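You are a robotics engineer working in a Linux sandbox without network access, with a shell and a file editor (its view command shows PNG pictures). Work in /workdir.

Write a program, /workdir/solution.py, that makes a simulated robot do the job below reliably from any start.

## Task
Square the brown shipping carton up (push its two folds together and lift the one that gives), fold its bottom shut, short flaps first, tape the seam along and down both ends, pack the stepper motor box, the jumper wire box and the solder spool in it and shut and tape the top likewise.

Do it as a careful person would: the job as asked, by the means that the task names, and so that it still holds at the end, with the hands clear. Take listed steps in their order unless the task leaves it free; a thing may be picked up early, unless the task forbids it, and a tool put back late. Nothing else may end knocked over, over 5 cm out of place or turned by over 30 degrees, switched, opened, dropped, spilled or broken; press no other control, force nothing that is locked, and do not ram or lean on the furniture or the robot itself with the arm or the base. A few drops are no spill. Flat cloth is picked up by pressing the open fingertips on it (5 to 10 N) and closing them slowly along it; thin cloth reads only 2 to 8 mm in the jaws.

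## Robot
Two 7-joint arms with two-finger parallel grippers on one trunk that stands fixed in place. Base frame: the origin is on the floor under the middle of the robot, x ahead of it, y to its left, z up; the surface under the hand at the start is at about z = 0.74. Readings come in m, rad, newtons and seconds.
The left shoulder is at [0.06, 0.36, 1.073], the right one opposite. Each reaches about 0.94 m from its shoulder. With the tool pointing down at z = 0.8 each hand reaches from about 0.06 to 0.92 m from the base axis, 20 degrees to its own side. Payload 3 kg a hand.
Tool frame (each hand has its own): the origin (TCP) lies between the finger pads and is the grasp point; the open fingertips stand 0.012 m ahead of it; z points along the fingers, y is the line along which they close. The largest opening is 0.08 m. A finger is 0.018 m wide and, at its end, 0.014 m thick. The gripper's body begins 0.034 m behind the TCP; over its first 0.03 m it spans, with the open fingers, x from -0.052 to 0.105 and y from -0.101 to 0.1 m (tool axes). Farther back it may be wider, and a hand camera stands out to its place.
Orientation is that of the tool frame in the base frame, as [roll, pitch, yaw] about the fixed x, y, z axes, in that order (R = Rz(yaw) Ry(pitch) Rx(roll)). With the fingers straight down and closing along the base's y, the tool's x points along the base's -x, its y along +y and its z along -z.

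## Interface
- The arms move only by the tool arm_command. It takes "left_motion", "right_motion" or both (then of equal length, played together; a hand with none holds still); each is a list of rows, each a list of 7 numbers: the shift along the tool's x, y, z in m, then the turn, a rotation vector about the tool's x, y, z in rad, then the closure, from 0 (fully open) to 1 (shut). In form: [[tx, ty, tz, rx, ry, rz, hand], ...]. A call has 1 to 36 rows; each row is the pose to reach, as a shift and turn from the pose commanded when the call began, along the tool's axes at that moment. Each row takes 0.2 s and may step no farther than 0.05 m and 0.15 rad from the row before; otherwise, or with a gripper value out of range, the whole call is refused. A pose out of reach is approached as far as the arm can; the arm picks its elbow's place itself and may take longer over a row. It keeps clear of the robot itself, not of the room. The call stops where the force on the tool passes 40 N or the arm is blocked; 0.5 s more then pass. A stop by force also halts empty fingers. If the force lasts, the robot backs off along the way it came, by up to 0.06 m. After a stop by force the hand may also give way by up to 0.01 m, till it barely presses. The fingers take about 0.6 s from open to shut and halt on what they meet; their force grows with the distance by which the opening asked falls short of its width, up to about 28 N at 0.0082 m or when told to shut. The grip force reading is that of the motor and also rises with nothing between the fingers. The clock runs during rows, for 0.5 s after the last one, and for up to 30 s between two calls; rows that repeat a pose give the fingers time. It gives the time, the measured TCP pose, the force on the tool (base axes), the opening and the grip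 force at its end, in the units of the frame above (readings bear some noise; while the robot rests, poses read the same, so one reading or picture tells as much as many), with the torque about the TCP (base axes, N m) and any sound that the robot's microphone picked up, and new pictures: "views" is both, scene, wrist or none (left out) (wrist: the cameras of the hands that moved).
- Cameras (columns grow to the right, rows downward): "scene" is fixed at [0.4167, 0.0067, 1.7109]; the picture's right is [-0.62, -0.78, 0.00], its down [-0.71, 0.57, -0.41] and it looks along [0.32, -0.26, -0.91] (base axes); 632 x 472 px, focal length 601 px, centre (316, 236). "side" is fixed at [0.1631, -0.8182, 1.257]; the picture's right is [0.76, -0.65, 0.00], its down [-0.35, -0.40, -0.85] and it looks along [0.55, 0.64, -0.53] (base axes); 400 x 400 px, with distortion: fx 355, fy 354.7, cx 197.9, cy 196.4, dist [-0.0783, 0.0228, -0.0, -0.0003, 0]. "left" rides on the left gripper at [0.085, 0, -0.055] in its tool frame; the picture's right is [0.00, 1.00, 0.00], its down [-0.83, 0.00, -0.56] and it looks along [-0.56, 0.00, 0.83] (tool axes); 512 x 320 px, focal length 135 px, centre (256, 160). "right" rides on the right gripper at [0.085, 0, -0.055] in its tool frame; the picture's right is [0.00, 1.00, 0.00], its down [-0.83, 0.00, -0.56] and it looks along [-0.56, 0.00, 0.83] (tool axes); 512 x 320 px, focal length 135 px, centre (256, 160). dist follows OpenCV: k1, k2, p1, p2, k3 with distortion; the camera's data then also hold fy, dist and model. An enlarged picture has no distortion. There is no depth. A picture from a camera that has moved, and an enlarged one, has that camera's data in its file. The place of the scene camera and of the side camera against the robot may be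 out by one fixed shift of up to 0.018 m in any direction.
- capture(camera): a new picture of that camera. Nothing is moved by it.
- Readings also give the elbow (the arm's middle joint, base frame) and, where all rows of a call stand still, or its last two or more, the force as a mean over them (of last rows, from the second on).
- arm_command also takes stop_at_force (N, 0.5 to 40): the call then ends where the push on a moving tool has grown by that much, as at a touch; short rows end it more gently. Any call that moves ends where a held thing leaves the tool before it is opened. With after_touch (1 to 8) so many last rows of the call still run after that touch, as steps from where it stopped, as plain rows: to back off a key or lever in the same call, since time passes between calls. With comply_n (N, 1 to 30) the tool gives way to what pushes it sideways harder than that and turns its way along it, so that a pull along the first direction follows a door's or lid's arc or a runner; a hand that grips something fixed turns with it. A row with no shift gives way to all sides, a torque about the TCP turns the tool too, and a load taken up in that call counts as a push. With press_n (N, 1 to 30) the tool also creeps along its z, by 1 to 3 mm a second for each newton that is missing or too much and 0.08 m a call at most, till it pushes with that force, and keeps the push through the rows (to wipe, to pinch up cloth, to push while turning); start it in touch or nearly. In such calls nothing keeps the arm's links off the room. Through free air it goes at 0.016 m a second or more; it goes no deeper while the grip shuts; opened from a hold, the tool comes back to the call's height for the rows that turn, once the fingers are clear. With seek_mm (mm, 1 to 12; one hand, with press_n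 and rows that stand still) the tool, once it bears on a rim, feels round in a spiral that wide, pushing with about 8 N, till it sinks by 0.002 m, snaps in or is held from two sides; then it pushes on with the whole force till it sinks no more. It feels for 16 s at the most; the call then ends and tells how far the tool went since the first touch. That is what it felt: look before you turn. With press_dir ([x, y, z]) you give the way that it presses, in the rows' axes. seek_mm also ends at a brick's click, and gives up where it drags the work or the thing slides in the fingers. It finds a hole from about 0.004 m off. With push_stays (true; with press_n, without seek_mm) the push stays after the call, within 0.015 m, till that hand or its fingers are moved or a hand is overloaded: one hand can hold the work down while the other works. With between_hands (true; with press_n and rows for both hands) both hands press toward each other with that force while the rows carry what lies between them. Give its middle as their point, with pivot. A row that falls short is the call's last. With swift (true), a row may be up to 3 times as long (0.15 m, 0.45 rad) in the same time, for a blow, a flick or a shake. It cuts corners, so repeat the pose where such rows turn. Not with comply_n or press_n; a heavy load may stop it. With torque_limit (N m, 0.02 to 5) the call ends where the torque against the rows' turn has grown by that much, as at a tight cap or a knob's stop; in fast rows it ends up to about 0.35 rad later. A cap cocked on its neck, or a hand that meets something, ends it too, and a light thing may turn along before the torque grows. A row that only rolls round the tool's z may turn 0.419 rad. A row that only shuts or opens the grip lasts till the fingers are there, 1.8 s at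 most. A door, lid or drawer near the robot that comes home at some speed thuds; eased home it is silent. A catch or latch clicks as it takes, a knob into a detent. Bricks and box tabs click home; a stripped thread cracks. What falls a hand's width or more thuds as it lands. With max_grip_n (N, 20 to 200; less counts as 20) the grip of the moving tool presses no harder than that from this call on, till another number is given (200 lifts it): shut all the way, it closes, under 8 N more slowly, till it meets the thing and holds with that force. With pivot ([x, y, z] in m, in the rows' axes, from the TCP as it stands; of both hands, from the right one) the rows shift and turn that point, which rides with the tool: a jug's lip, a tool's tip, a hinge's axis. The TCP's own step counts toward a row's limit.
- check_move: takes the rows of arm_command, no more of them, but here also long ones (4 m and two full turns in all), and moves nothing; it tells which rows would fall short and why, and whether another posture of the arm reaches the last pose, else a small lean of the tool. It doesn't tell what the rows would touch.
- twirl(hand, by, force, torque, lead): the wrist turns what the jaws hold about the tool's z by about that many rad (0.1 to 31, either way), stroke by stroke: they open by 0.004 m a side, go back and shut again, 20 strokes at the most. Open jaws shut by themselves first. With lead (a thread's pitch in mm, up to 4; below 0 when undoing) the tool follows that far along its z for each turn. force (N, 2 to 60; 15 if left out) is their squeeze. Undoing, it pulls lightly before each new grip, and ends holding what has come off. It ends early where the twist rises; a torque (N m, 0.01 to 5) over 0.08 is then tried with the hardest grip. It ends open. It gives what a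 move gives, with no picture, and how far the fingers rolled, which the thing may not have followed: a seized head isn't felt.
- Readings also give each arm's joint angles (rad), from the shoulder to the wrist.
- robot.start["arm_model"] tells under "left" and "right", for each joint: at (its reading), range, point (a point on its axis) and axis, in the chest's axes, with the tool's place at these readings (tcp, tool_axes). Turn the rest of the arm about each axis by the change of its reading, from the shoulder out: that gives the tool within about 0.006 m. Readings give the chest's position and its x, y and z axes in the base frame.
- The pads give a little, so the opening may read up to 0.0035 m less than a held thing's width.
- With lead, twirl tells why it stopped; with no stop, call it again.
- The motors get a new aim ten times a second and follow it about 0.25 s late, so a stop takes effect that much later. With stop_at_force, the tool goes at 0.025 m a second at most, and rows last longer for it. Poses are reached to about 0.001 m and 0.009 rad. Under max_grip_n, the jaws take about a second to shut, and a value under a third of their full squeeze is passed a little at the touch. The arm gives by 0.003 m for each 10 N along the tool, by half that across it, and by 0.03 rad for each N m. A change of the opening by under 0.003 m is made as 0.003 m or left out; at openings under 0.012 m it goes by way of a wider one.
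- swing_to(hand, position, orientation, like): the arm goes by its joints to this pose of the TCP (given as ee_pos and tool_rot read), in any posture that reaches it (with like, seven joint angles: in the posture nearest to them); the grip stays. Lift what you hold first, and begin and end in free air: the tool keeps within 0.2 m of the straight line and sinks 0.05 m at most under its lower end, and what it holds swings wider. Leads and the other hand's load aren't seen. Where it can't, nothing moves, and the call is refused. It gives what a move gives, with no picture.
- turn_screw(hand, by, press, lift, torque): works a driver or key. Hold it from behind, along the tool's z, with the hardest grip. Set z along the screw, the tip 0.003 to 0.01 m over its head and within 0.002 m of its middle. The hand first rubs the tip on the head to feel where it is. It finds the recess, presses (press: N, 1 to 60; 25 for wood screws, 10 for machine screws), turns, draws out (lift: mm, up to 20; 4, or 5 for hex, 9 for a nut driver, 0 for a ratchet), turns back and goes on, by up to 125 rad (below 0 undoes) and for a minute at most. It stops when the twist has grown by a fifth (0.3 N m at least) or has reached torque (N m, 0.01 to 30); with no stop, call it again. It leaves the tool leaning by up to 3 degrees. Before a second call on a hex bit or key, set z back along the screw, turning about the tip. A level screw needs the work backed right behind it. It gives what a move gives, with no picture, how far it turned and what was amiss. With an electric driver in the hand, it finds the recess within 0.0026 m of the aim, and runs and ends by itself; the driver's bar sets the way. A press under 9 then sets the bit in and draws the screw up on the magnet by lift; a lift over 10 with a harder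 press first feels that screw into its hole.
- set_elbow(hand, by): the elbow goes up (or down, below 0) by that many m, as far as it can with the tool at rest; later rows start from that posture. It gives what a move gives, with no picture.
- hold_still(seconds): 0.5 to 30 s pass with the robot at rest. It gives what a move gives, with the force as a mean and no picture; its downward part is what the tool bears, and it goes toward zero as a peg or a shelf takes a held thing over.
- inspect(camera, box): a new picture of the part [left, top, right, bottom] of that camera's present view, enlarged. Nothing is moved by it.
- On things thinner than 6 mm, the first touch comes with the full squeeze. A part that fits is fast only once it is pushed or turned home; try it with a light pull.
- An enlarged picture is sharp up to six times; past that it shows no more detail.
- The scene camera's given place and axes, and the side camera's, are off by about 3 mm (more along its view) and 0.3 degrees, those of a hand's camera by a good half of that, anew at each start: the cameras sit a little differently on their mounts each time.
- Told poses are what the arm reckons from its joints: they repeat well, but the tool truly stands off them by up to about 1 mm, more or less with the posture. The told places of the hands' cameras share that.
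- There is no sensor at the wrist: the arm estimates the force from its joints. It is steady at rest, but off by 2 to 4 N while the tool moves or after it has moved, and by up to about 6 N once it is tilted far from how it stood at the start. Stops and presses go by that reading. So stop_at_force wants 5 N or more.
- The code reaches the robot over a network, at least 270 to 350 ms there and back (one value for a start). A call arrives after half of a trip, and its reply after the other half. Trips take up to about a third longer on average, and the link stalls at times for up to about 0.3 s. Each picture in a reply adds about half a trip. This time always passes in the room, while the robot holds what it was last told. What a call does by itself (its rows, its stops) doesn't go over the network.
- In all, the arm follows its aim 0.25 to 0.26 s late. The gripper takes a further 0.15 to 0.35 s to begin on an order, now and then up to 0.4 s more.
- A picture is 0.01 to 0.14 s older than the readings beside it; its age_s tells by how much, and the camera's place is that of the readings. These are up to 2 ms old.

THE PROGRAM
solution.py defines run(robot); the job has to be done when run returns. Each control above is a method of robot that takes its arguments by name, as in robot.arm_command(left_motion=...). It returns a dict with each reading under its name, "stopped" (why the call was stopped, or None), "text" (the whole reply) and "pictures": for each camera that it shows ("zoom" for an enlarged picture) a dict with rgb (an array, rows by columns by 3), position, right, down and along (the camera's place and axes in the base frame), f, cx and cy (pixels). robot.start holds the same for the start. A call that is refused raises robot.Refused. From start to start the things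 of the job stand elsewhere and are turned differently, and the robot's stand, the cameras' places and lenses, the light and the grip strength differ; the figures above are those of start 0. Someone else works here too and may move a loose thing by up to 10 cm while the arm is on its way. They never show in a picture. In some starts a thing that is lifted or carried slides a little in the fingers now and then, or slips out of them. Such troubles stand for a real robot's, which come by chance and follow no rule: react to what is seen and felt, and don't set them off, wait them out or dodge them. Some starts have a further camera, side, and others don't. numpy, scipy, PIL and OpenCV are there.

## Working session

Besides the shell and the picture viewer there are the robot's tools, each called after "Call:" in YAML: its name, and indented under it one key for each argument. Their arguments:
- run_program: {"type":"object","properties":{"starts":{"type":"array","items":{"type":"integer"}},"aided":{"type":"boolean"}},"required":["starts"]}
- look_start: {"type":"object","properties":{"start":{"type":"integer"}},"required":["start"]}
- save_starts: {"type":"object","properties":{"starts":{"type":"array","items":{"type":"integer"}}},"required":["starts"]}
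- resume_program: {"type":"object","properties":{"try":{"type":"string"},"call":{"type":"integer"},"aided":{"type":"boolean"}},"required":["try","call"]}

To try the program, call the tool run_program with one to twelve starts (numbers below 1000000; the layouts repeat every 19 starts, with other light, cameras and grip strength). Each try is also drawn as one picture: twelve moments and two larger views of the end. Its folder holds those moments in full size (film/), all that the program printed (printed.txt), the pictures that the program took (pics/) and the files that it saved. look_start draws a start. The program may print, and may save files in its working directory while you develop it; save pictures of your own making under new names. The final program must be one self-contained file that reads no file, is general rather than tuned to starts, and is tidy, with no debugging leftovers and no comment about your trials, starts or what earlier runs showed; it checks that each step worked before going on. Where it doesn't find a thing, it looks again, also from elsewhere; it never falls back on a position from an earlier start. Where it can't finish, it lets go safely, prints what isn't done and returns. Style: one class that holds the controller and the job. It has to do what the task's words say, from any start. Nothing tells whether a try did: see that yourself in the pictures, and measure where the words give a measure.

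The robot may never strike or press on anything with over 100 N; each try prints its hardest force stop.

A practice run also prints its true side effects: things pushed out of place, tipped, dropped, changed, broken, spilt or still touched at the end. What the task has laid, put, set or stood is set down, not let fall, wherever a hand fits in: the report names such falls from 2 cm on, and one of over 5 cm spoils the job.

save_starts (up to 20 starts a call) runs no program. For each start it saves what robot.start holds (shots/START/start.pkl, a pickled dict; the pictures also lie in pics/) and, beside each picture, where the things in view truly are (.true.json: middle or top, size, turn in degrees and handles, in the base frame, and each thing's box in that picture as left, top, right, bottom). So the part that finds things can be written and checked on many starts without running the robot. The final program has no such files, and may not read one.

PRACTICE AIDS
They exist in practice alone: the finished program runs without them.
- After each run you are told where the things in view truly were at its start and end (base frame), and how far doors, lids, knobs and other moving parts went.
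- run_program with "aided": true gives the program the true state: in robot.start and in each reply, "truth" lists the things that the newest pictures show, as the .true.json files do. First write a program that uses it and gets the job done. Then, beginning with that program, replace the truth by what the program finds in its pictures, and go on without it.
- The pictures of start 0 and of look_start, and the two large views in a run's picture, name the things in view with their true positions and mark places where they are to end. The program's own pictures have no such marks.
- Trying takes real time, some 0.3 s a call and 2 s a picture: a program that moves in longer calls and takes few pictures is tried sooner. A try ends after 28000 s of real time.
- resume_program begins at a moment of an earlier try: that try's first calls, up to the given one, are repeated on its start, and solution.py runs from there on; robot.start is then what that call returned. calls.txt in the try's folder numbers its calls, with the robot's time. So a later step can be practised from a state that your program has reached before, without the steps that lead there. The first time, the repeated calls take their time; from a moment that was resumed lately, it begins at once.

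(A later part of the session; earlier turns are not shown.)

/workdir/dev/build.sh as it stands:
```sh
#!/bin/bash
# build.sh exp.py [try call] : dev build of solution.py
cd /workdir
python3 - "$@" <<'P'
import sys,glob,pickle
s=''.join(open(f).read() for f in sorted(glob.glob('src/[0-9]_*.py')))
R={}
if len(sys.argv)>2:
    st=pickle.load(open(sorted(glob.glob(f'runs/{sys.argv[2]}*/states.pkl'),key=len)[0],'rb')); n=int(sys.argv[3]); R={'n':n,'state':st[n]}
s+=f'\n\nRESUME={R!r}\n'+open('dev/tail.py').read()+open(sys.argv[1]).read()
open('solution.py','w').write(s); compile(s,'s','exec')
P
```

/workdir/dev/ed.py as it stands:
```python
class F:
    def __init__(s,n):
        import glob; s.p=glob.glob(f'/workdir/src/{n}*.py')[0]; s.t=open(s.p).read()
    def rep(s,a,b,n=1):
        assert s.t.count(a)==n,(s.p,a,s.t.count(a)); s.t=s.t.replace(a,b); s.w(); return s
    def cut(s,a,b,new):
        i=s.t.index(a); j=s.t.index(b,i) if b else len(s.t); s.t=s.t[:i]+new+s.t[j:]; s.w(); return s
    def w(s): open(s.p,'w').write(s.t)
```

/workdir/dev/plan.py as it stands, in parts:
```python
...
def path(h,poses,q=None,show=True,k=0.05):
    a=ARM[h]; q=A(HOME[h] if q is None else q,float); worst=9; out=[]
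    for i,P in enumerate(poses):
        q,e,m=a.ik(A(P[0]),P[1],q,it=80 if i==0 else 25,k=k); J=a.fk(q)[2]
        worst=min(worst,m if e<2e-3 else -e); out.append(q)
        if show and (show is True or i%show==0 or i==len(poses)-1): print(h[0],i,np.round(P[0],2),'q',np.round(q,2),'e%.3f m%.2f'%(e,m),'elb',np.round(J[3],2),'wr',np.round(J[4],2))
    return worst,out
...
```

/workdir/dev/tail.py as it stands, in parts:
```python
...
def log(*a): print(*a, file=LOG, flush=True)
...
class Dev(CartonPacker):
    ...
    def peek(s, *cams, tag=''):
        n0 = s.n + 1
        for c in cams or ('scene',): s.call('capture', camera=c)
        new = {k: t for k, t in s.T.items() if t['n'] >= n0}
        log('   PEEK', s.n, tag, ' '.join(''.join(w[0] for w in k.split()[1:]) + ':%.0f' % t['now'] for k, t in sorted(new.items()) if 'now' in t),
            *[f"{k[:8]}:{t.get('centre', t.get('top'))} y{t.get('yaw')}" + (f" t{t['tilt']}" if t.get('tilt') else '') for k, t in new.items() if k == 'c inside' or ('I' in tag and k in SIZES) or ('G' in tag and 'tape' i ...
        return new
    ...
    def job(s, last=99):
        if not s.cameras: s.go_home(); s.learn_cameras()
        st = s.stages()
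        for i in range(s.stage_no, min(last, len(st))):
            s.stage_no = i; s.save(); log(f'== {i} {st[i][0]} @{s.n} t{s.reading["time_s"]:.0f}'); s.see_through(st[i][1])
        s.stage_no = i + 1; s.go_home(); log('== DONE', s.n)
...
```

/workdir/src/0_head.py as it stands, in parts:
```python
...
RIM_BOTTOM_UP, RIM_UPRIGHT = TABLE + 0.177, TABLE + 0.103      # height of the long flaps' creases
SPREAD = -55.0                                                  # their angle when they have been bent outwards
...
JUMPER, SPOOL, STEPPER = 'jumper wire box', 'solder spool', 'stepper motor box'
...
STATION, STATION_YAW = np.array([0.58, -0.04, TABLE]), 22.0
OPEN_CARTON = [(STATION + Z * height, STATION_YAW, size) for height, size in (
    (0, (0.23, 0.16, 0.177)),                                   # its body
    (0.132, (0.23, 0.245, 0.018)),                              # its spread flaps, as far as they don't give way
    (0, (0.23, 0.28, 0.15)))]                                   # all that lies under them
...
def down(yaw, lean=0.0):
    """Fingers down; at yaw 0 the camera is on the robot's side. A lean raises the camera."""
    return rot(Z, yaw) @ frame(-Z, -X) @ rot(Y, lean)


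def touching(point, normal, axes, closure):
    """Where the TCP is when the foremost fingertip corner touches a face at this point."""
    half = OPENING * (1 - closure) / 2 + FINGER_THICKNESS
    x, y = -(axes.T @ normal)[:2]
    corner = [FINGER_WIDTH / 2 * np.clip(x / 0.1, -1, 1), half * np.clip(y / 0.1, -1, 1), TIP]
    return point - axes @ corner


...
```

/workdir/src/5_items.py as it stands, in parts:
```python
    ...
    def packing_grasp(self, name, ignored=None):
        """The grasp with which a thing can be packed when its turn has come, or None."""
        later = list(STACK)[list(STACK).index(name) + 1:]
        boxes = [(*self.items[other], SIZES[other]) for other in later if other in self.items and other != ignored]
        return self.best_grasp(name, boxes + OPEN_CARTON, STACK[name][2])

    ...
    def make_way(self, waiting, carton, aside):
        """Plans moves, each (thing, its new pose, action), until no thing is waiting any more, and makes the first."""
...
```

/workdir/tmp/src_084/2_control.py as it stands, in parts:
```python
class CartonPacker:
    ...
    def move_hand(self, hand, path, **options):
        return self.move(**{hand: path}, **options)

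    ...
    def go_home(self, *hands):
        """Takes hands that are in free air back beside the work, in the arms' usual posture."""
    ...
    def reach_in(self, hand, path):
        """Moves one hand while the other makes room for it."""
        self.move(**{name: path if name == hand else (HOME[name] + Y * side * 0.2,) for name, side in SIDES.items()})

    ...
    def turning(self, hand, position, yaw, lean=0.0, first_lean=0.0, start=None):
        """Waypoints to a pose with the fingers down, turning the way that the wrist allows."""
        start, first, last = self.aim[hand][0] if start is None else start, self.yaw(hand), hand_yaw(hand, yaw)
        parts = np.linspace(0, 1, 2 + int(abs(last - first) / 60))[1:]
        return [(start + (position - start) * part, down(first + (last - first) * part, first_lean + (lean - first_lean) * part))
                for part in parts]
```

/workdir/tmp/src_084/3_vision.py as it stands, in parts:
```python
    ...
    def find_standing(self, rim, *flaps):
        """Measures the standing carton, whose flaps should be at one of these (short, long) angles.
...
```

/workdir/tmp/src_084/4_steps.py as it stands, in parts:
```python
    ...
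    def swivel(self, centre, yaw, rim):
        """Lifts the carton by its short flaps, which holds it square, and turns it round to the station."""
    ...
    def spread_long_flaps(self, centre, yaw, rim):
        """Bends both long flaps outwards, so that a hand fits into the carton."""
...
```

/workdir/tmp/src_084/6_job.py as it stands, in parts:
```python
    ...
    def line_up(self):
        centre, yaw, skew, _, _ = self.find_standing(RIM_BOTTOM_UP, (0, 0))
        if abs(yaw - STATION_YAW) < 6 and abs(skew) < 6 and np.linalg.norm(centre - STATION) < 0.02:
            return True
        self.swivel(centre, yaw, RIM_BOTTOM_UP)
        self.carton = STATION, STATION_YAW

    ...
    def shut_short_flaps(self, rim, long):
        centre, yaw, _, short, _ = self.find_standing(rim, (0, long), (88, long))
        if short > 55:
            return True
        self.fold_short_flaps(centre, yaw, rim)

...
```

Call:
resume_program:
  try: "084_start33"
  call: 322
  aided: true

```text
start 33: the program ran to its end; ended at 654 s after 117 calls; force stops 0; side effects: none; picture: runs/086_start33/film.png
truly, at the start (base frame, m): stepper motor box middle [0.578, -0.057, 0.764], turned 132.0 degrees; brown shipping carton inside top [0.549, -0.263, 0.818], turned -138.0 degrees; jumper wire box middle [0.704, 0.034, 0.755], turned -46.0 degrees; solder spool middle [0.488, -0.085, 0.755], turned -142.0 degrees; brown shipping carton back wall middle [0.467, -0.396, 0.751], turned to 178.0 degrees (shut 90.0, open 0.0); brown shipping carton back top flap middle [0.526, -0.462, 0.751], turned to 0.0 degrees (shut 90.0, open 0.0); brown shipping carton back bottom flap middle [0.408, -0.329, 0.751], turned to 0.0 degrees (shut 90.0, open 0.0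); brown shipping carton left wall middle [0.605, -0.273, 0.748], turned to 2.0 degrees (shut 90.0, open 0.0); brown shipping carton front top flap middle [0.638, -0.363, 0.742], turned to 0.0 degrees (shut 90.0, open 0.0); brown shipping carton left top flap middle [0.662, -0.336, 0.748], turned to 0.0 degrees (shut 90.0, open 0.0); brown shipping carton front bottom flap middle [0.52, -0.23, 0.742], turned to 0.0 degrees (shut 90.0, open 0.0); brown shipping carton right bottom flap middle [0.384, -0.355, 0.744], turned to -0.0 degrees (shut 90.0, open 0.0); brown shipping carton left bottom flap middle [0.549, -0.209, 0.748], turned to 0.0 degrees (shut 90.0, open 0.0); purple resistor block middle [0.612, 0.368, 0.765], turned -90.0 degrees; red tape gun middle [0.64, -0.638, 0.769], turned 27.0 degrees; blue resistor block middle [0.682, 0.368, 0.765], turned -90.0 degrees
truly, at the end (base frame, m): brown shipping carton middle [0.48, -0.042, 0.792], turned 48.0 degrees; stepper motor box middle [0.741, 0.07, 0.764], turned 45.0 degrees; brown shipping carton inside top [0.537, -0.093, 0.748], turned 48.0 degrees; jumper wire box middle [0.534, -0.084, 0.759], turned 49.0 degrees; solder spool middle [0.578, 0.076, 0.755], turned -58.0 degrees; brown shipping carton left top flap middle [0.465, -0.174, 0.877], turned to 0.3 degrees (shut 90.0, open 0.0); brown shipping carton back top flap middle [0.622, -0.161, 0.864], turned to -55.9 degrees (shut 90.0, open 0.0); brown shipping carton left wall middle [0.465, -0.174, 0.792], turned to 87.5 degrees (shut 90.0, open 0.0); brown shipping carton front top flap middle [0.457, -0.022, 0.866], turned to -53.0 degrees (shut 90.0, open 0.0); brown shipping carton right top flap middle [0.614, -0.007, 0.877], turned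 to -0.0 degrees (shut 90.0, open 0.0); purple resistor block middle [0.612, 0.368, 0.765], turned -90.0 degrees; brown shipping carton back wall middle [0.599, -0.14, 0.792], turned to 92.5 degrees (shut 90.0, open 0.0); brown shipping carton left bottom flap middle [0.489, -0.145, 0.746], turned to 90.3 degrees (shut 90.0, open 0.0); transistor block middle [0.612, 0.42, 0.766], turned -90.0 degrees; blue resistor block middle [0.682, 0.368, 0.765], turned -90.0 degrees; brown shipping carton right wall middle [0.614, -0.007, 0.792], turned to 87.5 degrees (shut 90.0, open 0.0)
truly, parts that move: brown shipping carton back wall turns from 90 (shut) to 0 (open) degrees: 178 at the start, 48.7 to 178 on the way, 92.5 at the end; brown shipping carton back top flap turns from 90 (shut) to 0 (open) degrees: 0 at the start, -109.7 to 1.6 on the way, -55.9 at the end; brown shipping carton back bottom flap turns from 90 (shut) to 0 (open) degrees: 0 at the start, 0 to 90.5 on the way, 90.3 at the end; brown shipping carton left wall turns from 90 (shut) to 0 (open) degrees: 2 at the start, 2 to 131.3 on the way, 87.5 at the end; brown shipping carton front top flap turns from 90 (shut) to 0 (open) degrees: 0 at the start, -110.5 to 1.6 on the way, -53 at the end; brown shipping carton left top flap turns from 90 (shut) to 0 (open) degrees: 0 at the start, 0 to 0.3 on the way, 0.3 at the end; brown shipping carton front bottom flap turns from 90 (shut) to 0 (open) degrees: 0 at the start, 0 to 90.4 on the way, 90.3 at the end; brown shipping carton right bottom flap turns from 90 (shut) to 0 (open) degrees: -0 at the start, -0 to 162 on the way, 93.3 at the end
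```

```bash
cd /workdir; grep -av "go_home" runs/086_start33/log.txt | cut -c1-200 | head -60
```

```text
#323 t533 reach_in |l e[0,-2,-1] F[-1,0,0] |r e[0,0,0] F[-1,2,-1]
   m324 conf l q74 (0.678,0.211,-255) d2 solder s err(-1,1,0.0)
#325 t542 slide_item |l e[1,0,-1] F[0,-1,0]
#326 t545 main |l e[0,-1,-1] F[0,0,1]
#327 t553 main |l e[0,0,0] F[-1,1,1]
#328 t554 main |l e[0,0,0] F[0,0,0]
   PEEK 333 I btf:-56 bw:92 ftf:-53 lbf:90 ltf:0 lw:88 rtf:-0 rw:88 stepper :[0.741, 0.07, 0.764] y45.0 c inside:[0.537, -0.093, 0.748] y48.0 jumper w:[0.534, -0.084, 0.759] y49.0 solder s:[0.578, 0.0
== 9 pack the solder spool @333 t561
   m336 meas slr q88 (0.540,-0.091,48,-2,-1,-56) d66 standing err(1,-0,0.4) T btf:-56 bw:92 ftf:-53
   m338 meas sl q75 (0.578,0.077,0) d2 solder s err(-0,1,0.0)
   m340 meas sl q91 (0.742,0.071,-405) d2 stepper  err(1,1,0.0)
!! Starting over, since a thing to pack is out of reach.
#341 t569 back_off |l e[0,0,-1] F[1,-1,0] |r e[0,0,0] F[-1,0,1]
   m344 meas slr q88 (0.540,-0.091,49,-0,-1,-54) d1 standing err(1,0,1.0) T btf:-56 bw:92 ftf:-53
   m346 meas sl q75 (0.578,0.077,0) d2 solder s err(-0,1,0.0)
   m348 meas sl q92 (0.742,0.071,-405) d2 stepper  err(1,1,0.3)
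!! Starting over, since a thing to pack is out of reach.
#349 t575 back_off |l e[0,0,-1] F[1,-1,0] |r e[0,0,0] F[-1,0,1]
   m352 meas slr q88 (0.540,-0.091,49,-1,-1,-54) d0 standing err(1,0,1.1) T btf:-56 bw:92 ftf:-53
   m354 meas sl q75 (0.578,0.077,0) d2 solder s err(-0,1,0.0)
   m356 meas sl q91 (0.742,0.071,-405) d2 stepper  err(1,1,0.2)
!! Starting over, since a thing to pack is out of reach.
#357 t582 back_off |l e[0,0,-1] F[1,-1,0] |r e[0,0,0] F[-1,0,1]
   m360 meas slr q88 (0.540,-0.091,49,-1,-1,-54) d0 standing err(1,0,1.0) T btf:-56 bw:92 ftf:-53
   m362 meas sl q75 (0.578,0.077,0) d2 solder s err(-0,1,0.0)
   m364 meas sl q91 (0.742,0.072,-405) d3 stepper  err(1,2,0.0)
!! Starting over, since a thing to pack is out of reach.
#365 t590 back_off |l e[0,0,-1] F[1,-1,0] |r e[0,0,0] F[-1,0,1]
   m368 meas slr q88 (0.540,-0.090,49,0,-1,-54) d1 standing err(0,1,1.4) T btf:-56 bw:92 ftf:-53
   m370 meas sl q75 (0.578,0.077,0) d2 solder s err(-0,1,0.0)
   m372 meas sl q91 (0.742,0.071,-404) d2 stepper  err(1,1,0.6)
!! Starting over, since a thing to pack is out of reach.
#373 t597 back_off |l e[0,0,-1] F[1,-1,0] |r e[0,0,0] F[-1,0,1]
   m376 meas slr q88 (0.540,-0.090,49,-1,-1,-54) d1 standing err(1,1,1.0) T btf:-56 bw:92 ftf:-53
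   m378 meas sl q75 (0.578,0.077,0) d2 solder s err(-0,1,0.0)
   m380 meas sl q91 (0.742,0.072,-405) d3 stepper  err(1,2,-0.0)
!! Starting over, since a thing to pack is out of reach.
#381 t604 back_off |l e[0,0,-1] F[1,-1,0] |r e[0,0,0] F[-1,0,1]
   m384 meas slr q88 (0.540,-0.090,49,0,-1,-53) d1 standing err(0,1,1.3) T btf:-56 bw:92 ftf:-53
   m386 meas sl q75 (0.578,0.077,0) d2 solder s err(-0,1,0.0)
   m388 meas sl q91 (0.742,0.071,-405) d2 stepper  err(1,1,0.1)
!! Starting over, since a thing to pack is out of reach.
#389 t611 back_off |l e[0,0,-1] F[1,-1,0] |r e[0,0,0] F[-1,0,1]
   m392 meas slr q88 (0.540,-0.090,49,0,-1,-54) d1 standing err(1,1,1.4) T btf:-56 bw:92 ftf:-53
   m394 meas sl q75 (0.578,0.077,0) d2 solder s err(-0,1,0.0)
   m396 meas sl q92 (0.742,0.071,-405) d2 stepper  err(1,1,0.3)
!! Starting over, since a thing to pack is out of reach.
#397 t618 back_off |l e[0,0,-1] F[1,-1,0] |r e[0,0,0] F[-1,0,1]
   m400 meas slr q88 (0.540,-0.090,49,-0,-1,-54) d0 standing err(1,1,1.2) T btf:-56 bw:92 ftf:-53
   m402 meas sl q75 (0.578,0.077,0) d2 solder s err(-0,1,0.0)
   m404 meas sl q91 (0.742,0.071,-405) d2 stepper  err(1,1,0.1)
!! Starting over, since a thing to pack is out of reach.
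#405 t625 back_off |l e[0,0,-1] F[1,-1,0] |r e[0,0,0] F[-1,-1,1]
   m408 meas slr q88 (0.540,-0.090,49,-0,-1,-54) d0 standing err(1,1,1.3) T btf:-56 bw:92 ftf:-53
   m410 meas sl q75 (0.578,0.077,0) d2 solder s err(-0,1,0.0)
   m412 meas sl q91 (0.742,0.071,-405) d2 stepper  err(1,1,0.3)
!! Starting over, since a thing to pack is out of reach.
#413 t632 back_off |l e[0,0,-1] F[1,-1,0] |r e[0,0,0] F[-1,0,1]
   m416 meas slr q88 (0.540,-0.091,49,-1,-1,-54) d1 standing err(1,0,1.1) T btf:-56 bw:92 ftf:-53
   m418 meas sl q75 (0.578,0.077,0) d2 solder s err(-0,1,0.0)
```

```bash
cd /workdir; python3 - <<'E'
import sys; sys.path.insert(0,'dev')
from ed import F
f=F('6')
f.cut("    def line_up(self):","    def shut_short_flaps(",'''    def line_up(self, rim, *flaps):
        """Brings the open carton to the station. Until its bottom is taped, it has to be held square too."""
        centre, yaw, skew, _, _ = self.find_standing(rim, *flaps)
        if abs(yaw - STATION_YAW) < 6 and np.linalg.norm(centre - STATION) < 0.02 and (abs(skew) < 6 or self.taped):
            return True
        self.swivel(centre, yaw, rim)
        self.carton = STATION, STATION_YAW

    def open_wide(self):
        if self.line_up(RIM_UPRIGHT, (0, 0), (0, SPREAD)):
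            return self.found[-1] < -35 or self.spread_long_flaps(*self.carton, RIM_UPRIGHT)

''')
f.rep("""        self.find_standing(RIM_UPRIGHT, (0, SPREAD))
        if self.brought != name:""","""        if not self.open_wide():
            return False
        if self.brought != name:""")
f.rep("""                ('turn it bottom up', self.turn_bottom_up), ('line it up', self.line_up), *closing[RIM_BOTTOM_UP],
""","""                ('turn it bottom up', self.turn_bottom_up), ('line it up', partial(self.line_up, RIM_BOTTOM_UP, (0, 0))),
                *closing[RIM_BOTTOM_UP],
""")
F('0').rep("(0.132, (0.23, 0.245, 0.018)),                              # its spread flaps, as far as they don't give way","(0.132, (0.23, 0.22, 0.018)),                               # its spread flaps, whose rims a hand may brush")
E
cat > dev/u2.py <<'E'
def main(b): b.job(10); b.peek('scene', tag='I')
E
dev/build.sh dev/u2.py 086_start33 333 && echo built
```

```text
built
```

Call:
resume_program:
  try: "086_start33"
  call: 333
  aided: true

```text
start 33: the program ran to its end; ended at 720 s after 91 calls; force stops 0; side effects: none; picture: runs/087_start33/film.png
truly, at the start (base frame, m): stepper motor box middle [0.578, -0.057, 0.764], turned 132.0 degrees; brown shipping carton inside top [0.549, -0.263, 0.818], turned -138.0 degrees; jumper wire box middle [0.704, 0.034, 0.755], turned -46.0 degrees; solder spool middle [0.488, -0.085, 0.755], turned -142.0 degrees; brown shipping carton back wall middle [0.467, -0.396, 0.751], turned to 178.0 degrees (shut 90.0, open 0.0); brown shipping carton back top flap middle [0.526, -0.462, 0.751], turned to 0.0 degrees (shut 90.0, open 0.0); brown shipping carton back bottom flap middle [0.408, -0.329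, 0.751], turned to 0.0 degrees (shut 90.0, open 0.0); brown shipping carton left wall middle [0.605, -0.273, 0.748], turned to 2.0 degrees (shut 90.0, open 0.0); brown shipping carton front top flap middle [0.638, -0.363, 0.742], turned to 0.0 degrees (shut 90.0, open 0.0); brown shipping carton left top flap middle [0.662, -0.336, 0.748], turned to 0.0 degrees (shut 90.0, open 0.0); brown shipping carton front bottom flap middle [0.52, -0.23, 0.742], turned to 0.0 degrees (shut 90.0, open 0.0); brown shipping carton right bottom flap middle [0.384, -0.355, 0.744], turned to -0.0 degrees (shut 90.0, open 0.0); brown shipping carton left bottom flap middle [0.549, -0.209, 0.748], turned to 0.0 degrees (shut 90.0, open 0.0); purple resistor block middle [0.612, 0.368, 0.765], turned -90.0 degrees; red tape gun middle [0.64, -0.638, 0.769], turned 27.0 degrees; blue resistor block middle [0.682, 0.368, 0.765], turned -90.0 degrees
truly, at the end (base frame, m): brown shipping carton middle [0.549, 0.036, 0.792], turned 19.0 degrees; stepper motor box middle [0.741, 0.07, 0.764], turned 45.0 degrees; brown shipping carton inside top [0.575, -0.037, 0.748], turned 19.0 degrees; jumper wire box middle [0.571, -0.018, 0.759], turned 21.0 degrees; solder spool middle [0.567, -0.002, 0.789], turned -177.0 degrees; brown shipping carton front top flap middle [0.539, 0.066, 0.864], turned to -56.2 degrees (shut 90.0, open 0.0); brown shipping carton left top flap middle [0.473, -0.073, 0.877], turned to 0.4 degrees (shut 90.0, open 0.0); brown shipping carton back top flap middle [0.617, -0.137, 0.865], turned to -55.1 degrees (shut 90.0, open 0.0); purple resistor block middle [0.612, 0.368, 0.765], turned -90.0 degrees; brown shipping carton left wall middle [0.472, -0.073,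 0.792], turned to 87.5 degrees (shut 90.0, open 0.0); transistor block middle [0.612, 0.42, 0.766], turned -90.0 degrees; brown shipping carton right top flap middle [0.683, 0.002, 0.877], turned to 0.5 degrees (shut 90.0, open 0.0); brown shipping carton back wall middle [0.606, -0.107, 0.792], turned to 92.5 degrees (shut 90.0, open 0.0); blue resistor block middle [0.682, 0.368, 0.765], turned -90.0 degrees; block holder middle [0.647, 0.42, 0.748], turned -90.0 degrees; capacitor block middle [0.682, 0.42, 0.766], turned -90.0 degrees
truly, parts that move: brown shipping carton back wall turns from 90 (shut) to 0 (open) degrees: 178 at the start, 92.5 to 178 on the way, 92.5 at the end; brown shipping carton back top flap turns from 90 (shut) to 0 (open) degrees: 0 at the start, -56 to 0 on the way, -55.1 at the end; brown shipping carton back bottom flap turns from 90 (shut) to 0 (open) degrees: 0 at the start, 0 to 90.3 on the way, 90.2 at the end; brown shipping carton left wall turns from 90 (shut) to 0 (open) degrees: 2 at the start, 2 to 87.5 on the way, 87.5 at the end; brown shipping carton front top flap turns from 90 (shut) to 0 (open) degrees: 0 at the start, -85 to 0 on the way, -56.2 at the end; brown shipping carton left top flap turns from 90 (shut) to 0 (open) degrees: 0 at the start, 0 to 0.5 on the way, 0.4 at the end; brown shipping carton front bottom flap turns from 90 (shut) to 0 (open) degrees: 0 at the start, 0 to 90.3 on the way, 90.3 at the end; brown shipping carton right bottom flap turns from 90 (shut) to 0 (open) degrees: -0 at the start, -0 to 93.4 on the way, 92.4 at the end
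```

```bash
cd /workdir; grep -av "go_home" runs/087_start33/log.txt | cut -c1-130 | head -44
```

```text
== 9 pack the solder spool @333 t561
   m336 meas slr q88 (0.540,-0.091,49,-2,-1,-54) d66 standing err(1,-0,0.6) T btf:-56 bw:92 ftf:-53
#337 t569 swivel |l e[0,0,0] F[1,0,1] |r e[0,0,1] F[-1,0,2]
   m340 conf slr q92 (0.539,-0.093,49,-2,-1,-54) d2 standing err(-0,-2,0.6) T btf:-56 bw:92 ftf:-53 rbf:93
#341 t572 swivel |l e[0,0,0] F[0,0,0] |r e[0,0,0] F[1,0,1]
#342 t576 swivel |l e[0,0,0] F[3,-2,-1] gap3.5 |r e[-1,0,0] F[-1,2,1] gap3.5
#343 t579 swivel |l e[0,0,-1] F[1,-2,-1] gap3.5 |r e[0,1,0] F[-3,2,-2] gap3.5
#344 t580 swivel |l e[1,0,0] F[0,-3,1] gap3.5 |r e[0,0,0] F[-2,4,2] gap3.5
#345 t583 swivel |l e[1,1,0] F[1,0,-1] |r e[0,0,0] F[0,2,0]
   m351 meas slr q90 (0.581,-0.037,21,-1,-1,-53) d3 standing err(2,0,0.6) T btf:-56 bw:92 ftf:-53
   m353 meas sl q83 (0.581,0.082,0) d7 solder s err(-0,1,0.0)
   m355 meas sl q91 (0.742,0.071,-405) d2 stepper  err(1,1,-0.1)
#356 t599 reach_in |l e[1,0,0] F[0,0,3] |r e[0,0,0] F[-1,0,0]
   m357 conf l q70 (0.583,0.082,0) d2 solder s err(2,1,0.0)
#358 t606 slide_item |l e[0,0,0] F[1,-1,0]
   m364 meas slr q84 (0.545,-0.160,11,-0,176,-52) d129 standing err(-1,-0,0.1) T btf:-55 bw:92 ftf:-56
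#365 t620 swivel |l e[1,1,1] F[0,0,1] |r e[0,0,0] F[-1,0,0]
   m368 conf slr q82 (0.546,-0.166,11,-0,176,-52) d5 standing err(-0,-6,0.1) T btf:-55 bw:92 ftf:-56 rbf:92
#369 t624 swivel |l e[0,0,0] F[1,-1,1] |r e[0,-1,0] F[0,1,2]
#370 t628 swivel |l e[0,0,0] F[2,1,2] gap3.5 |r e[0,0,0] F[-1,0,1] gap3.5
#371 t632 swivel |l e[0,0,0] F[0,1,-1] gap3.5 |r e[0,0,0] F[-2,-3,0] gap3.5
#372 t633 swivel |l e[1,0,0] F[0,2,1] gap3.5 |r e[-1,0,0] F[0,-2,1] gap3.5
#373 t636 swivel |l e[0,0,-1] F[0,-1,0] |r e[0,0,0] F[-1,0,0]
   m379 meas slr q90 (0.579,-0.034,20,-1,-0,-54) d6 standing err(2,1,1.0) T btf:-55 bw:92 ftf:-56
   m381 meas sl q77 (0.581,0.199,0) d2 solder s err(-0,1,0.0)
   m383 meas sl q87 (0.742,0.071,-404) d3 stepper  err(1,1,0.7)
#384 t653 reach_in |l e[0,0,1] F[1,0,1] |r e[1,0,0] F[-1,1,0]
   m385 take l q82 (0.580,0.198,0) d4 solder s err(-1,-0,0.0)
#386 t655 take_item |l e[0,0,0] F[1,0,1]
#387 t658 seize |l e[0,0,0] F[1,-1,1] gap53.0
#388 t659 take_item |l e[-1,0,1] F[0,1,1]
!! Starting over, since a move was cut short (stopped in row 1 (left hand): the held thing left the tool; the commanded pose is no
#389 t660 lower_into |l e[0,0,0] F[0,-2,1] stopped in row 1 (left hand): the held thing left the tool; the commanded pose is now t
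#390 t662 back_off |l e[-1,0,0] F[0,-1,1] |r e[0,0,0] F[-1,0,0]
   m396 meas slr q90 (0.579,-0.035,20,-1,-0,-53) d0 standing err(1,1,0.8) T btf:-55 bw:92 ftf:-56
#397 t674 find_inside |l e[0,1,1] F[1,-1,-1]
   m398 find l q0 (0.579,-0.035,20,0) d35 solder s err(1,-235,-0.2)
   s399 left q0 
   m404 meas slr q90 (0.579,-0.034,20,-1,-0,-54) d0 standing err(1,1,1.1) T btf:-55 bw:92 ftf:-56
   m406 meas sl q76 (0.578,0.201,0) d4 solder s err(0,1,0.0)
   m408 meas sl q88 (0.742,0.071,-405) d3 stepper  err(1,1,0.0)
#409 t690 reach_in |l e[0,0,0] F[0,0,1] |r e[0,0,0] F[-1,1,0]
   m410 take l q80 (0.577,0.200,0) d4 solder s err(-1,0,0.0)
#411 t692 take_item |l e[0,0,0] F[0,-1,1]
```

```bash
cd /workdir; grep -a -A8 "^#356" runs/087_start33/log.txt | cut -c1-140; ls runs/087_start33/film | head -14; cat > dev/u3.py <<'E'
def main(b):
    def slide_item(name, point, shift, hand, yaw, lean):
        log('slide', point, shift, hand, yaw, lean)
        press, back = touching(point, Z, down(yaw, lean), 0.85) - Z * 0.003, down(yaw, lean) @ Z * -0.09
        b.reach_in(hand, b.turning(hand, press + back + Z * 0.12, yaw, lean) + [(press + back, None, 0.85)]); b.peek('scene')
        for p in [(press + back / 6, None, None, 0.07), (press, None, None, 0.015), (press + shift, None, None, 0.05), (press + shift + back / 3,), (press + shift + Z * 0.2,)]:
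            b.move_hand(hand, [p]); b.peek('scene')
    b.slide_item = slide_item
    b.make_way(lambda: [] if b.packing_grasp(SPOOL) else [SPOOL], OPEN_CARTON, aside=False)
    b.go_home(); b.peek('scene')
E
dev/build.sh dev/u3.py 087_start33 355 && echo built
```

```text
#356 t599 reach_in |l e[1,0,0] F[0,0,3] |r e[0,0,0] F[-1,0,0]
   m357 conf l q70 (0.583,0.082,0) d2 solder s err(2,1,0.0)
#358 t606 slide_item |l e[0,0,0] F[1,-1,0]
#359 t608 go_home |l e[1,0,-1] F[-1,-1,0] |r e[0,0,0] F[-2,1,0]
#360 t612 go_home |l e[0,0,0] F[0,0,0]
#361 t613 go_home |r e[0,0,0] F[0,0,-1]
   m364 meas slr q84 (0.545,-0.160,11,-0,176,-52) d129 standing err(-1,-0,0.1) T btf:-55 bw:92 ftf:-56
#365 t620 swivel |l e[1,1,1] F[0,0,1] |r e[0,0,0] F[-1,0,0]
   m368 conf slr q82 (0.546,-0.166,11,-0,176,-52) d5 standing err(-0,-6,0.1) T btf:-55 bw:92 ftf:-56 rbf:92
00_530s.png
01_559s.png
02_559s.png
03_590s.png
04_621s.png
05_621s.png
06_655s.png
07_655s.png
08_690s.png
09_719s.png
10_719s.png
11_720s.png
built
```

Call:
resume_program:
  try: "087_start33"
  call: 355
  aided: true

```text
start 33: the program ran to its end; ended at 620 s after 16 calls; force stops 0; side effects: none; picture: runs/088_start33/film.png
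truly, at the start (base frame, m): stepper motor box middle [0.578, -0.057, 0.764], turned 132.0 degrees; brown shipping carton inside top [0.549, -0.263, 0.818], turned -138.0 degrees; jumper wire box middle [0.704, 0.034, 0.755], turned -46.0 degrees; solder spool middle [0.488, -0.085, 0.755], turned -142.0 degrees; brown shipping carton back wall middle [0.467, -0.396, 0.751], turned to 178.0 degrees (shut 90.0, open 0.0); brown shipping carton back top flap middle [0.526, -0.462, 0.751], turned to 0.0 degrees (shut 90.0, open 0.0); brown shipping carton back bottom flap middle [0.408, -0.329, 0.751], turned to 0.0 degrees (shut 90.0, open 0.0); brown shipping carton left wall middle [0.605, -0.273, 0.748], turned to 2.0 degrees (shut 90.0, open 0.0); brown shipping carton front top flap middle [0.638, -0.363, 0.742], turned to 0.0 degrees (shut 90.0, open 0.0); brown shipping carton left top flap middle [0.662, -0.336, 0.748], turned to 0.0 degrees (shut 90.0, open 0.0); brown shipping carton front bottom flap middle [0.52, -0.23, 0.742], turned to 0.0 degrees (shut 90.0, open 0.0); brown shipping carton right bottom flap middle [0.384, -0.355, 0.744], turned to -0.0 degrees (shut 90.0, open 0.0); brown shipping carton left bottom flap middle [0.549, -0.209, 0.748], turned to 0.0 degrees (shut 90.0, open 0.0); purple resistor block middle [0.612, 0.368, 0.765], turned -90.0 degrees; red tape gun middle [0.64, -0.638, 0.769], turned 27.0 degrees; blue resistor block middle [0.682, 0.368, 0.765], turned -90.0 degrees
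truly, at the end (base frame, m): brown shipping carton middle [0.528, -0.086, 0.792], turned 11.0 degrees; stepper motor box middle [0.741, 0.07, 0.764], turned 45.0 degrees; brown shipping carton inside top [0.543, -0.161, 0.748], turned 11.0 degrees; jumper wire box middle [0.542, -0.139, 0.759], turned 11.0 degrees; solder spool middle [0.581, 0.198, 0.755], turned -52.0 degrees; brown shipping carton left top flap middle [0.436, -0.182, 0.877], turned to 0.2 degrees (shut 90.0, open 0.0); brown shipping carton back top flap middle [0.57, -0.266, 0.865], turned to -55.2 degrees (shut 90.0, open 0.0); brown shipping carton back wall middle [0.564, -0.235, 0.792], turned to 92.5 degrees (shut 90.0, open 0.0); brown shipping carton left wall middle [0.436, -0.182, 0.792], turned to 87.5 degrees (shut 90.0, open 0.0); brown shipping carton right top flap middle [0.656, -0.139, 0.877], turned to -0.1 degrees (shut 90.0, open 0.0); brown shipping carton front top flap middle [0.522, -0.055, 0.864], turned to -56.2 degrees (shut 90.0, open 0.0); purple resistor block middle [0.612, 0.368, 0.765], turned -90.0 degrees; brown shipping carton left bottom flap middle [0.473, -0.173, 0.746], turned to 90.0 degrees (shut 90.0, open 0.0); brown shipping carton back bottom flap middle [0.556, -0.198, 0.742], turned to 90.2 degrees (shut 90.0, open 0.0); transistor block middle [0.612, 0.42, 0.766], turned -90.0 degrees; brown shipping carton right wall middle [0.656, -0.14, 0.792], turned to 87.5 degrees (shut 90.0, open 0.0)
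truly, parts that move: brown shipping carton back wall turns from 90 (shut) to 0 (open) degrees: 178 at the start, 92.5 to 178 on the way, 92.5 at the end; brown shipping carton back top flap turns from 90 (shut) to 0 (open) degrees: 0 at the start, -55.9 to 0 on the way, -55.2 at the end; brown shipping carton back bottom flap turns from 90 (shut) to 0 (open) degrees: 0 at the start, 0 to 90.3 on the way, 90.2 at the end; brown shipping carton left wall turns from 90 (shut) to 0 (open) degrees: 2 at the start, 2 to 87.5 on the way, 87.5 at the end; brown shipping carton front top flap turns from 90 (shut) to 0 (open) degrees: 0 at the start, -84.7 to 0 on the way, -56.2 at the end; brown shipping carton left top flap turns from 90 (shut) to 0 (open) degrees: 0 at the start, 0 to 0.3 on the way, 0.2 at the end; brown shipping carton front bottom flap turns from 90 (shut) to 0 (open) degrees: 0 at the start, 0 to 90.3 on the way, 90.3 at the end; brown shipping carton right bottom flap turns from 90 (shut) to 0 (open) degrees: -0 at the start, -0 to 93.3 on the way, 92.4 at the end
```

```bash
cd /workdir; cut -c1-150 runs/088_start33/log.txt; python3 - <<'E'
import cv2,glob,numpy as np
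fs=sorted(glob.glob('/workdir/runs/088_start33/pics/*scene.png'))[-7:-1]
ims=[cv2.imread(f)[160:460,200:600] for f in fs]
cv2.imwrite('/workdir/tmp/m.png',np.vstack([np.hstack(ims[:3]),np.hstack(ims[3:])]))
E
```

```text
slide [0.5809 0.0936 0.77  ] [0.   0.12 0.  ] left -90 -30
#356 t600 reach_in |l e[0,0,0] F[0,1,2] |r e[0,0,0] F[0,0,0]
   PEEK 357  bbf:90 bw:92 fbf:90 ftf:-85 lbf:90 ltf:0 lw:88 rbf:93 rtf:-0 rw:88 c inside:[0.571, -0.052, 0.748] y19.0
#358 t602 slide_item |l e[0,-1,0] F[0,0,2]
   PEEK 359  bbf:90 btf:-55 bw:92 fbf:90 ftf:-64 lbf:90 ltf:0 lw:88 rbf:93 rtf:-0 rw:88 c inside:[0.539, -0.123, 0.801] y12.0
#360 t605 slide_item |l e[1,1,3] F[0,3,7]
   PEEK 361  bbf:90 btf:-55 bw:92 fbf:90 ftf:-64 lbf:90 ltf:0 lw:88 rbf:93 rtf:-0 rw:88 c inside:[0.536, -0.125, 0.804] y11.0
#362 t608 slide_item |l e[1,-1,3] F[0,-2,8]
   PEEK 363  btf:-55 fbf:90 ftf:-56 rbf:92 rtf:-0 rw:88 c inside:[0.543, -0.161, 0.748] y11.0
#364 t610 slide_item |l e[0,0,-1] F[-1,0,1]
   PEEK 365  btf:-55 fbf:90 ftf:-56 rbf:92 rtf:-0 rw:88 c inside:[0.543, -0.161, 0.748] y11.0
#366 t612 slide_item |l e[0,0,0] F[0,-1,0]
   PEEK 367  btf:-55 ftf:-56 ltf:0 rtf:-0 rw:88 c inside:[0.543, -0.161, 0.748] y11.0
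#368 t615 go_home |l e[0,0,0] F[0,0,0] |r e[0,0,0] F[-1,0,-1]
#369 t618 go_home |l e[0,0,0] F[0,0,1]
#370 t620 go_home |r e[0,0,-1] F[0,1,0]
   PEEK 371  bbf:90 btf:-55 bw:92 ftf:-56 lbf:90 ltf:0 lw:88 rtf:-0 rw:88 c inside:[0.543, -0.161, 0.748] y11.0
```

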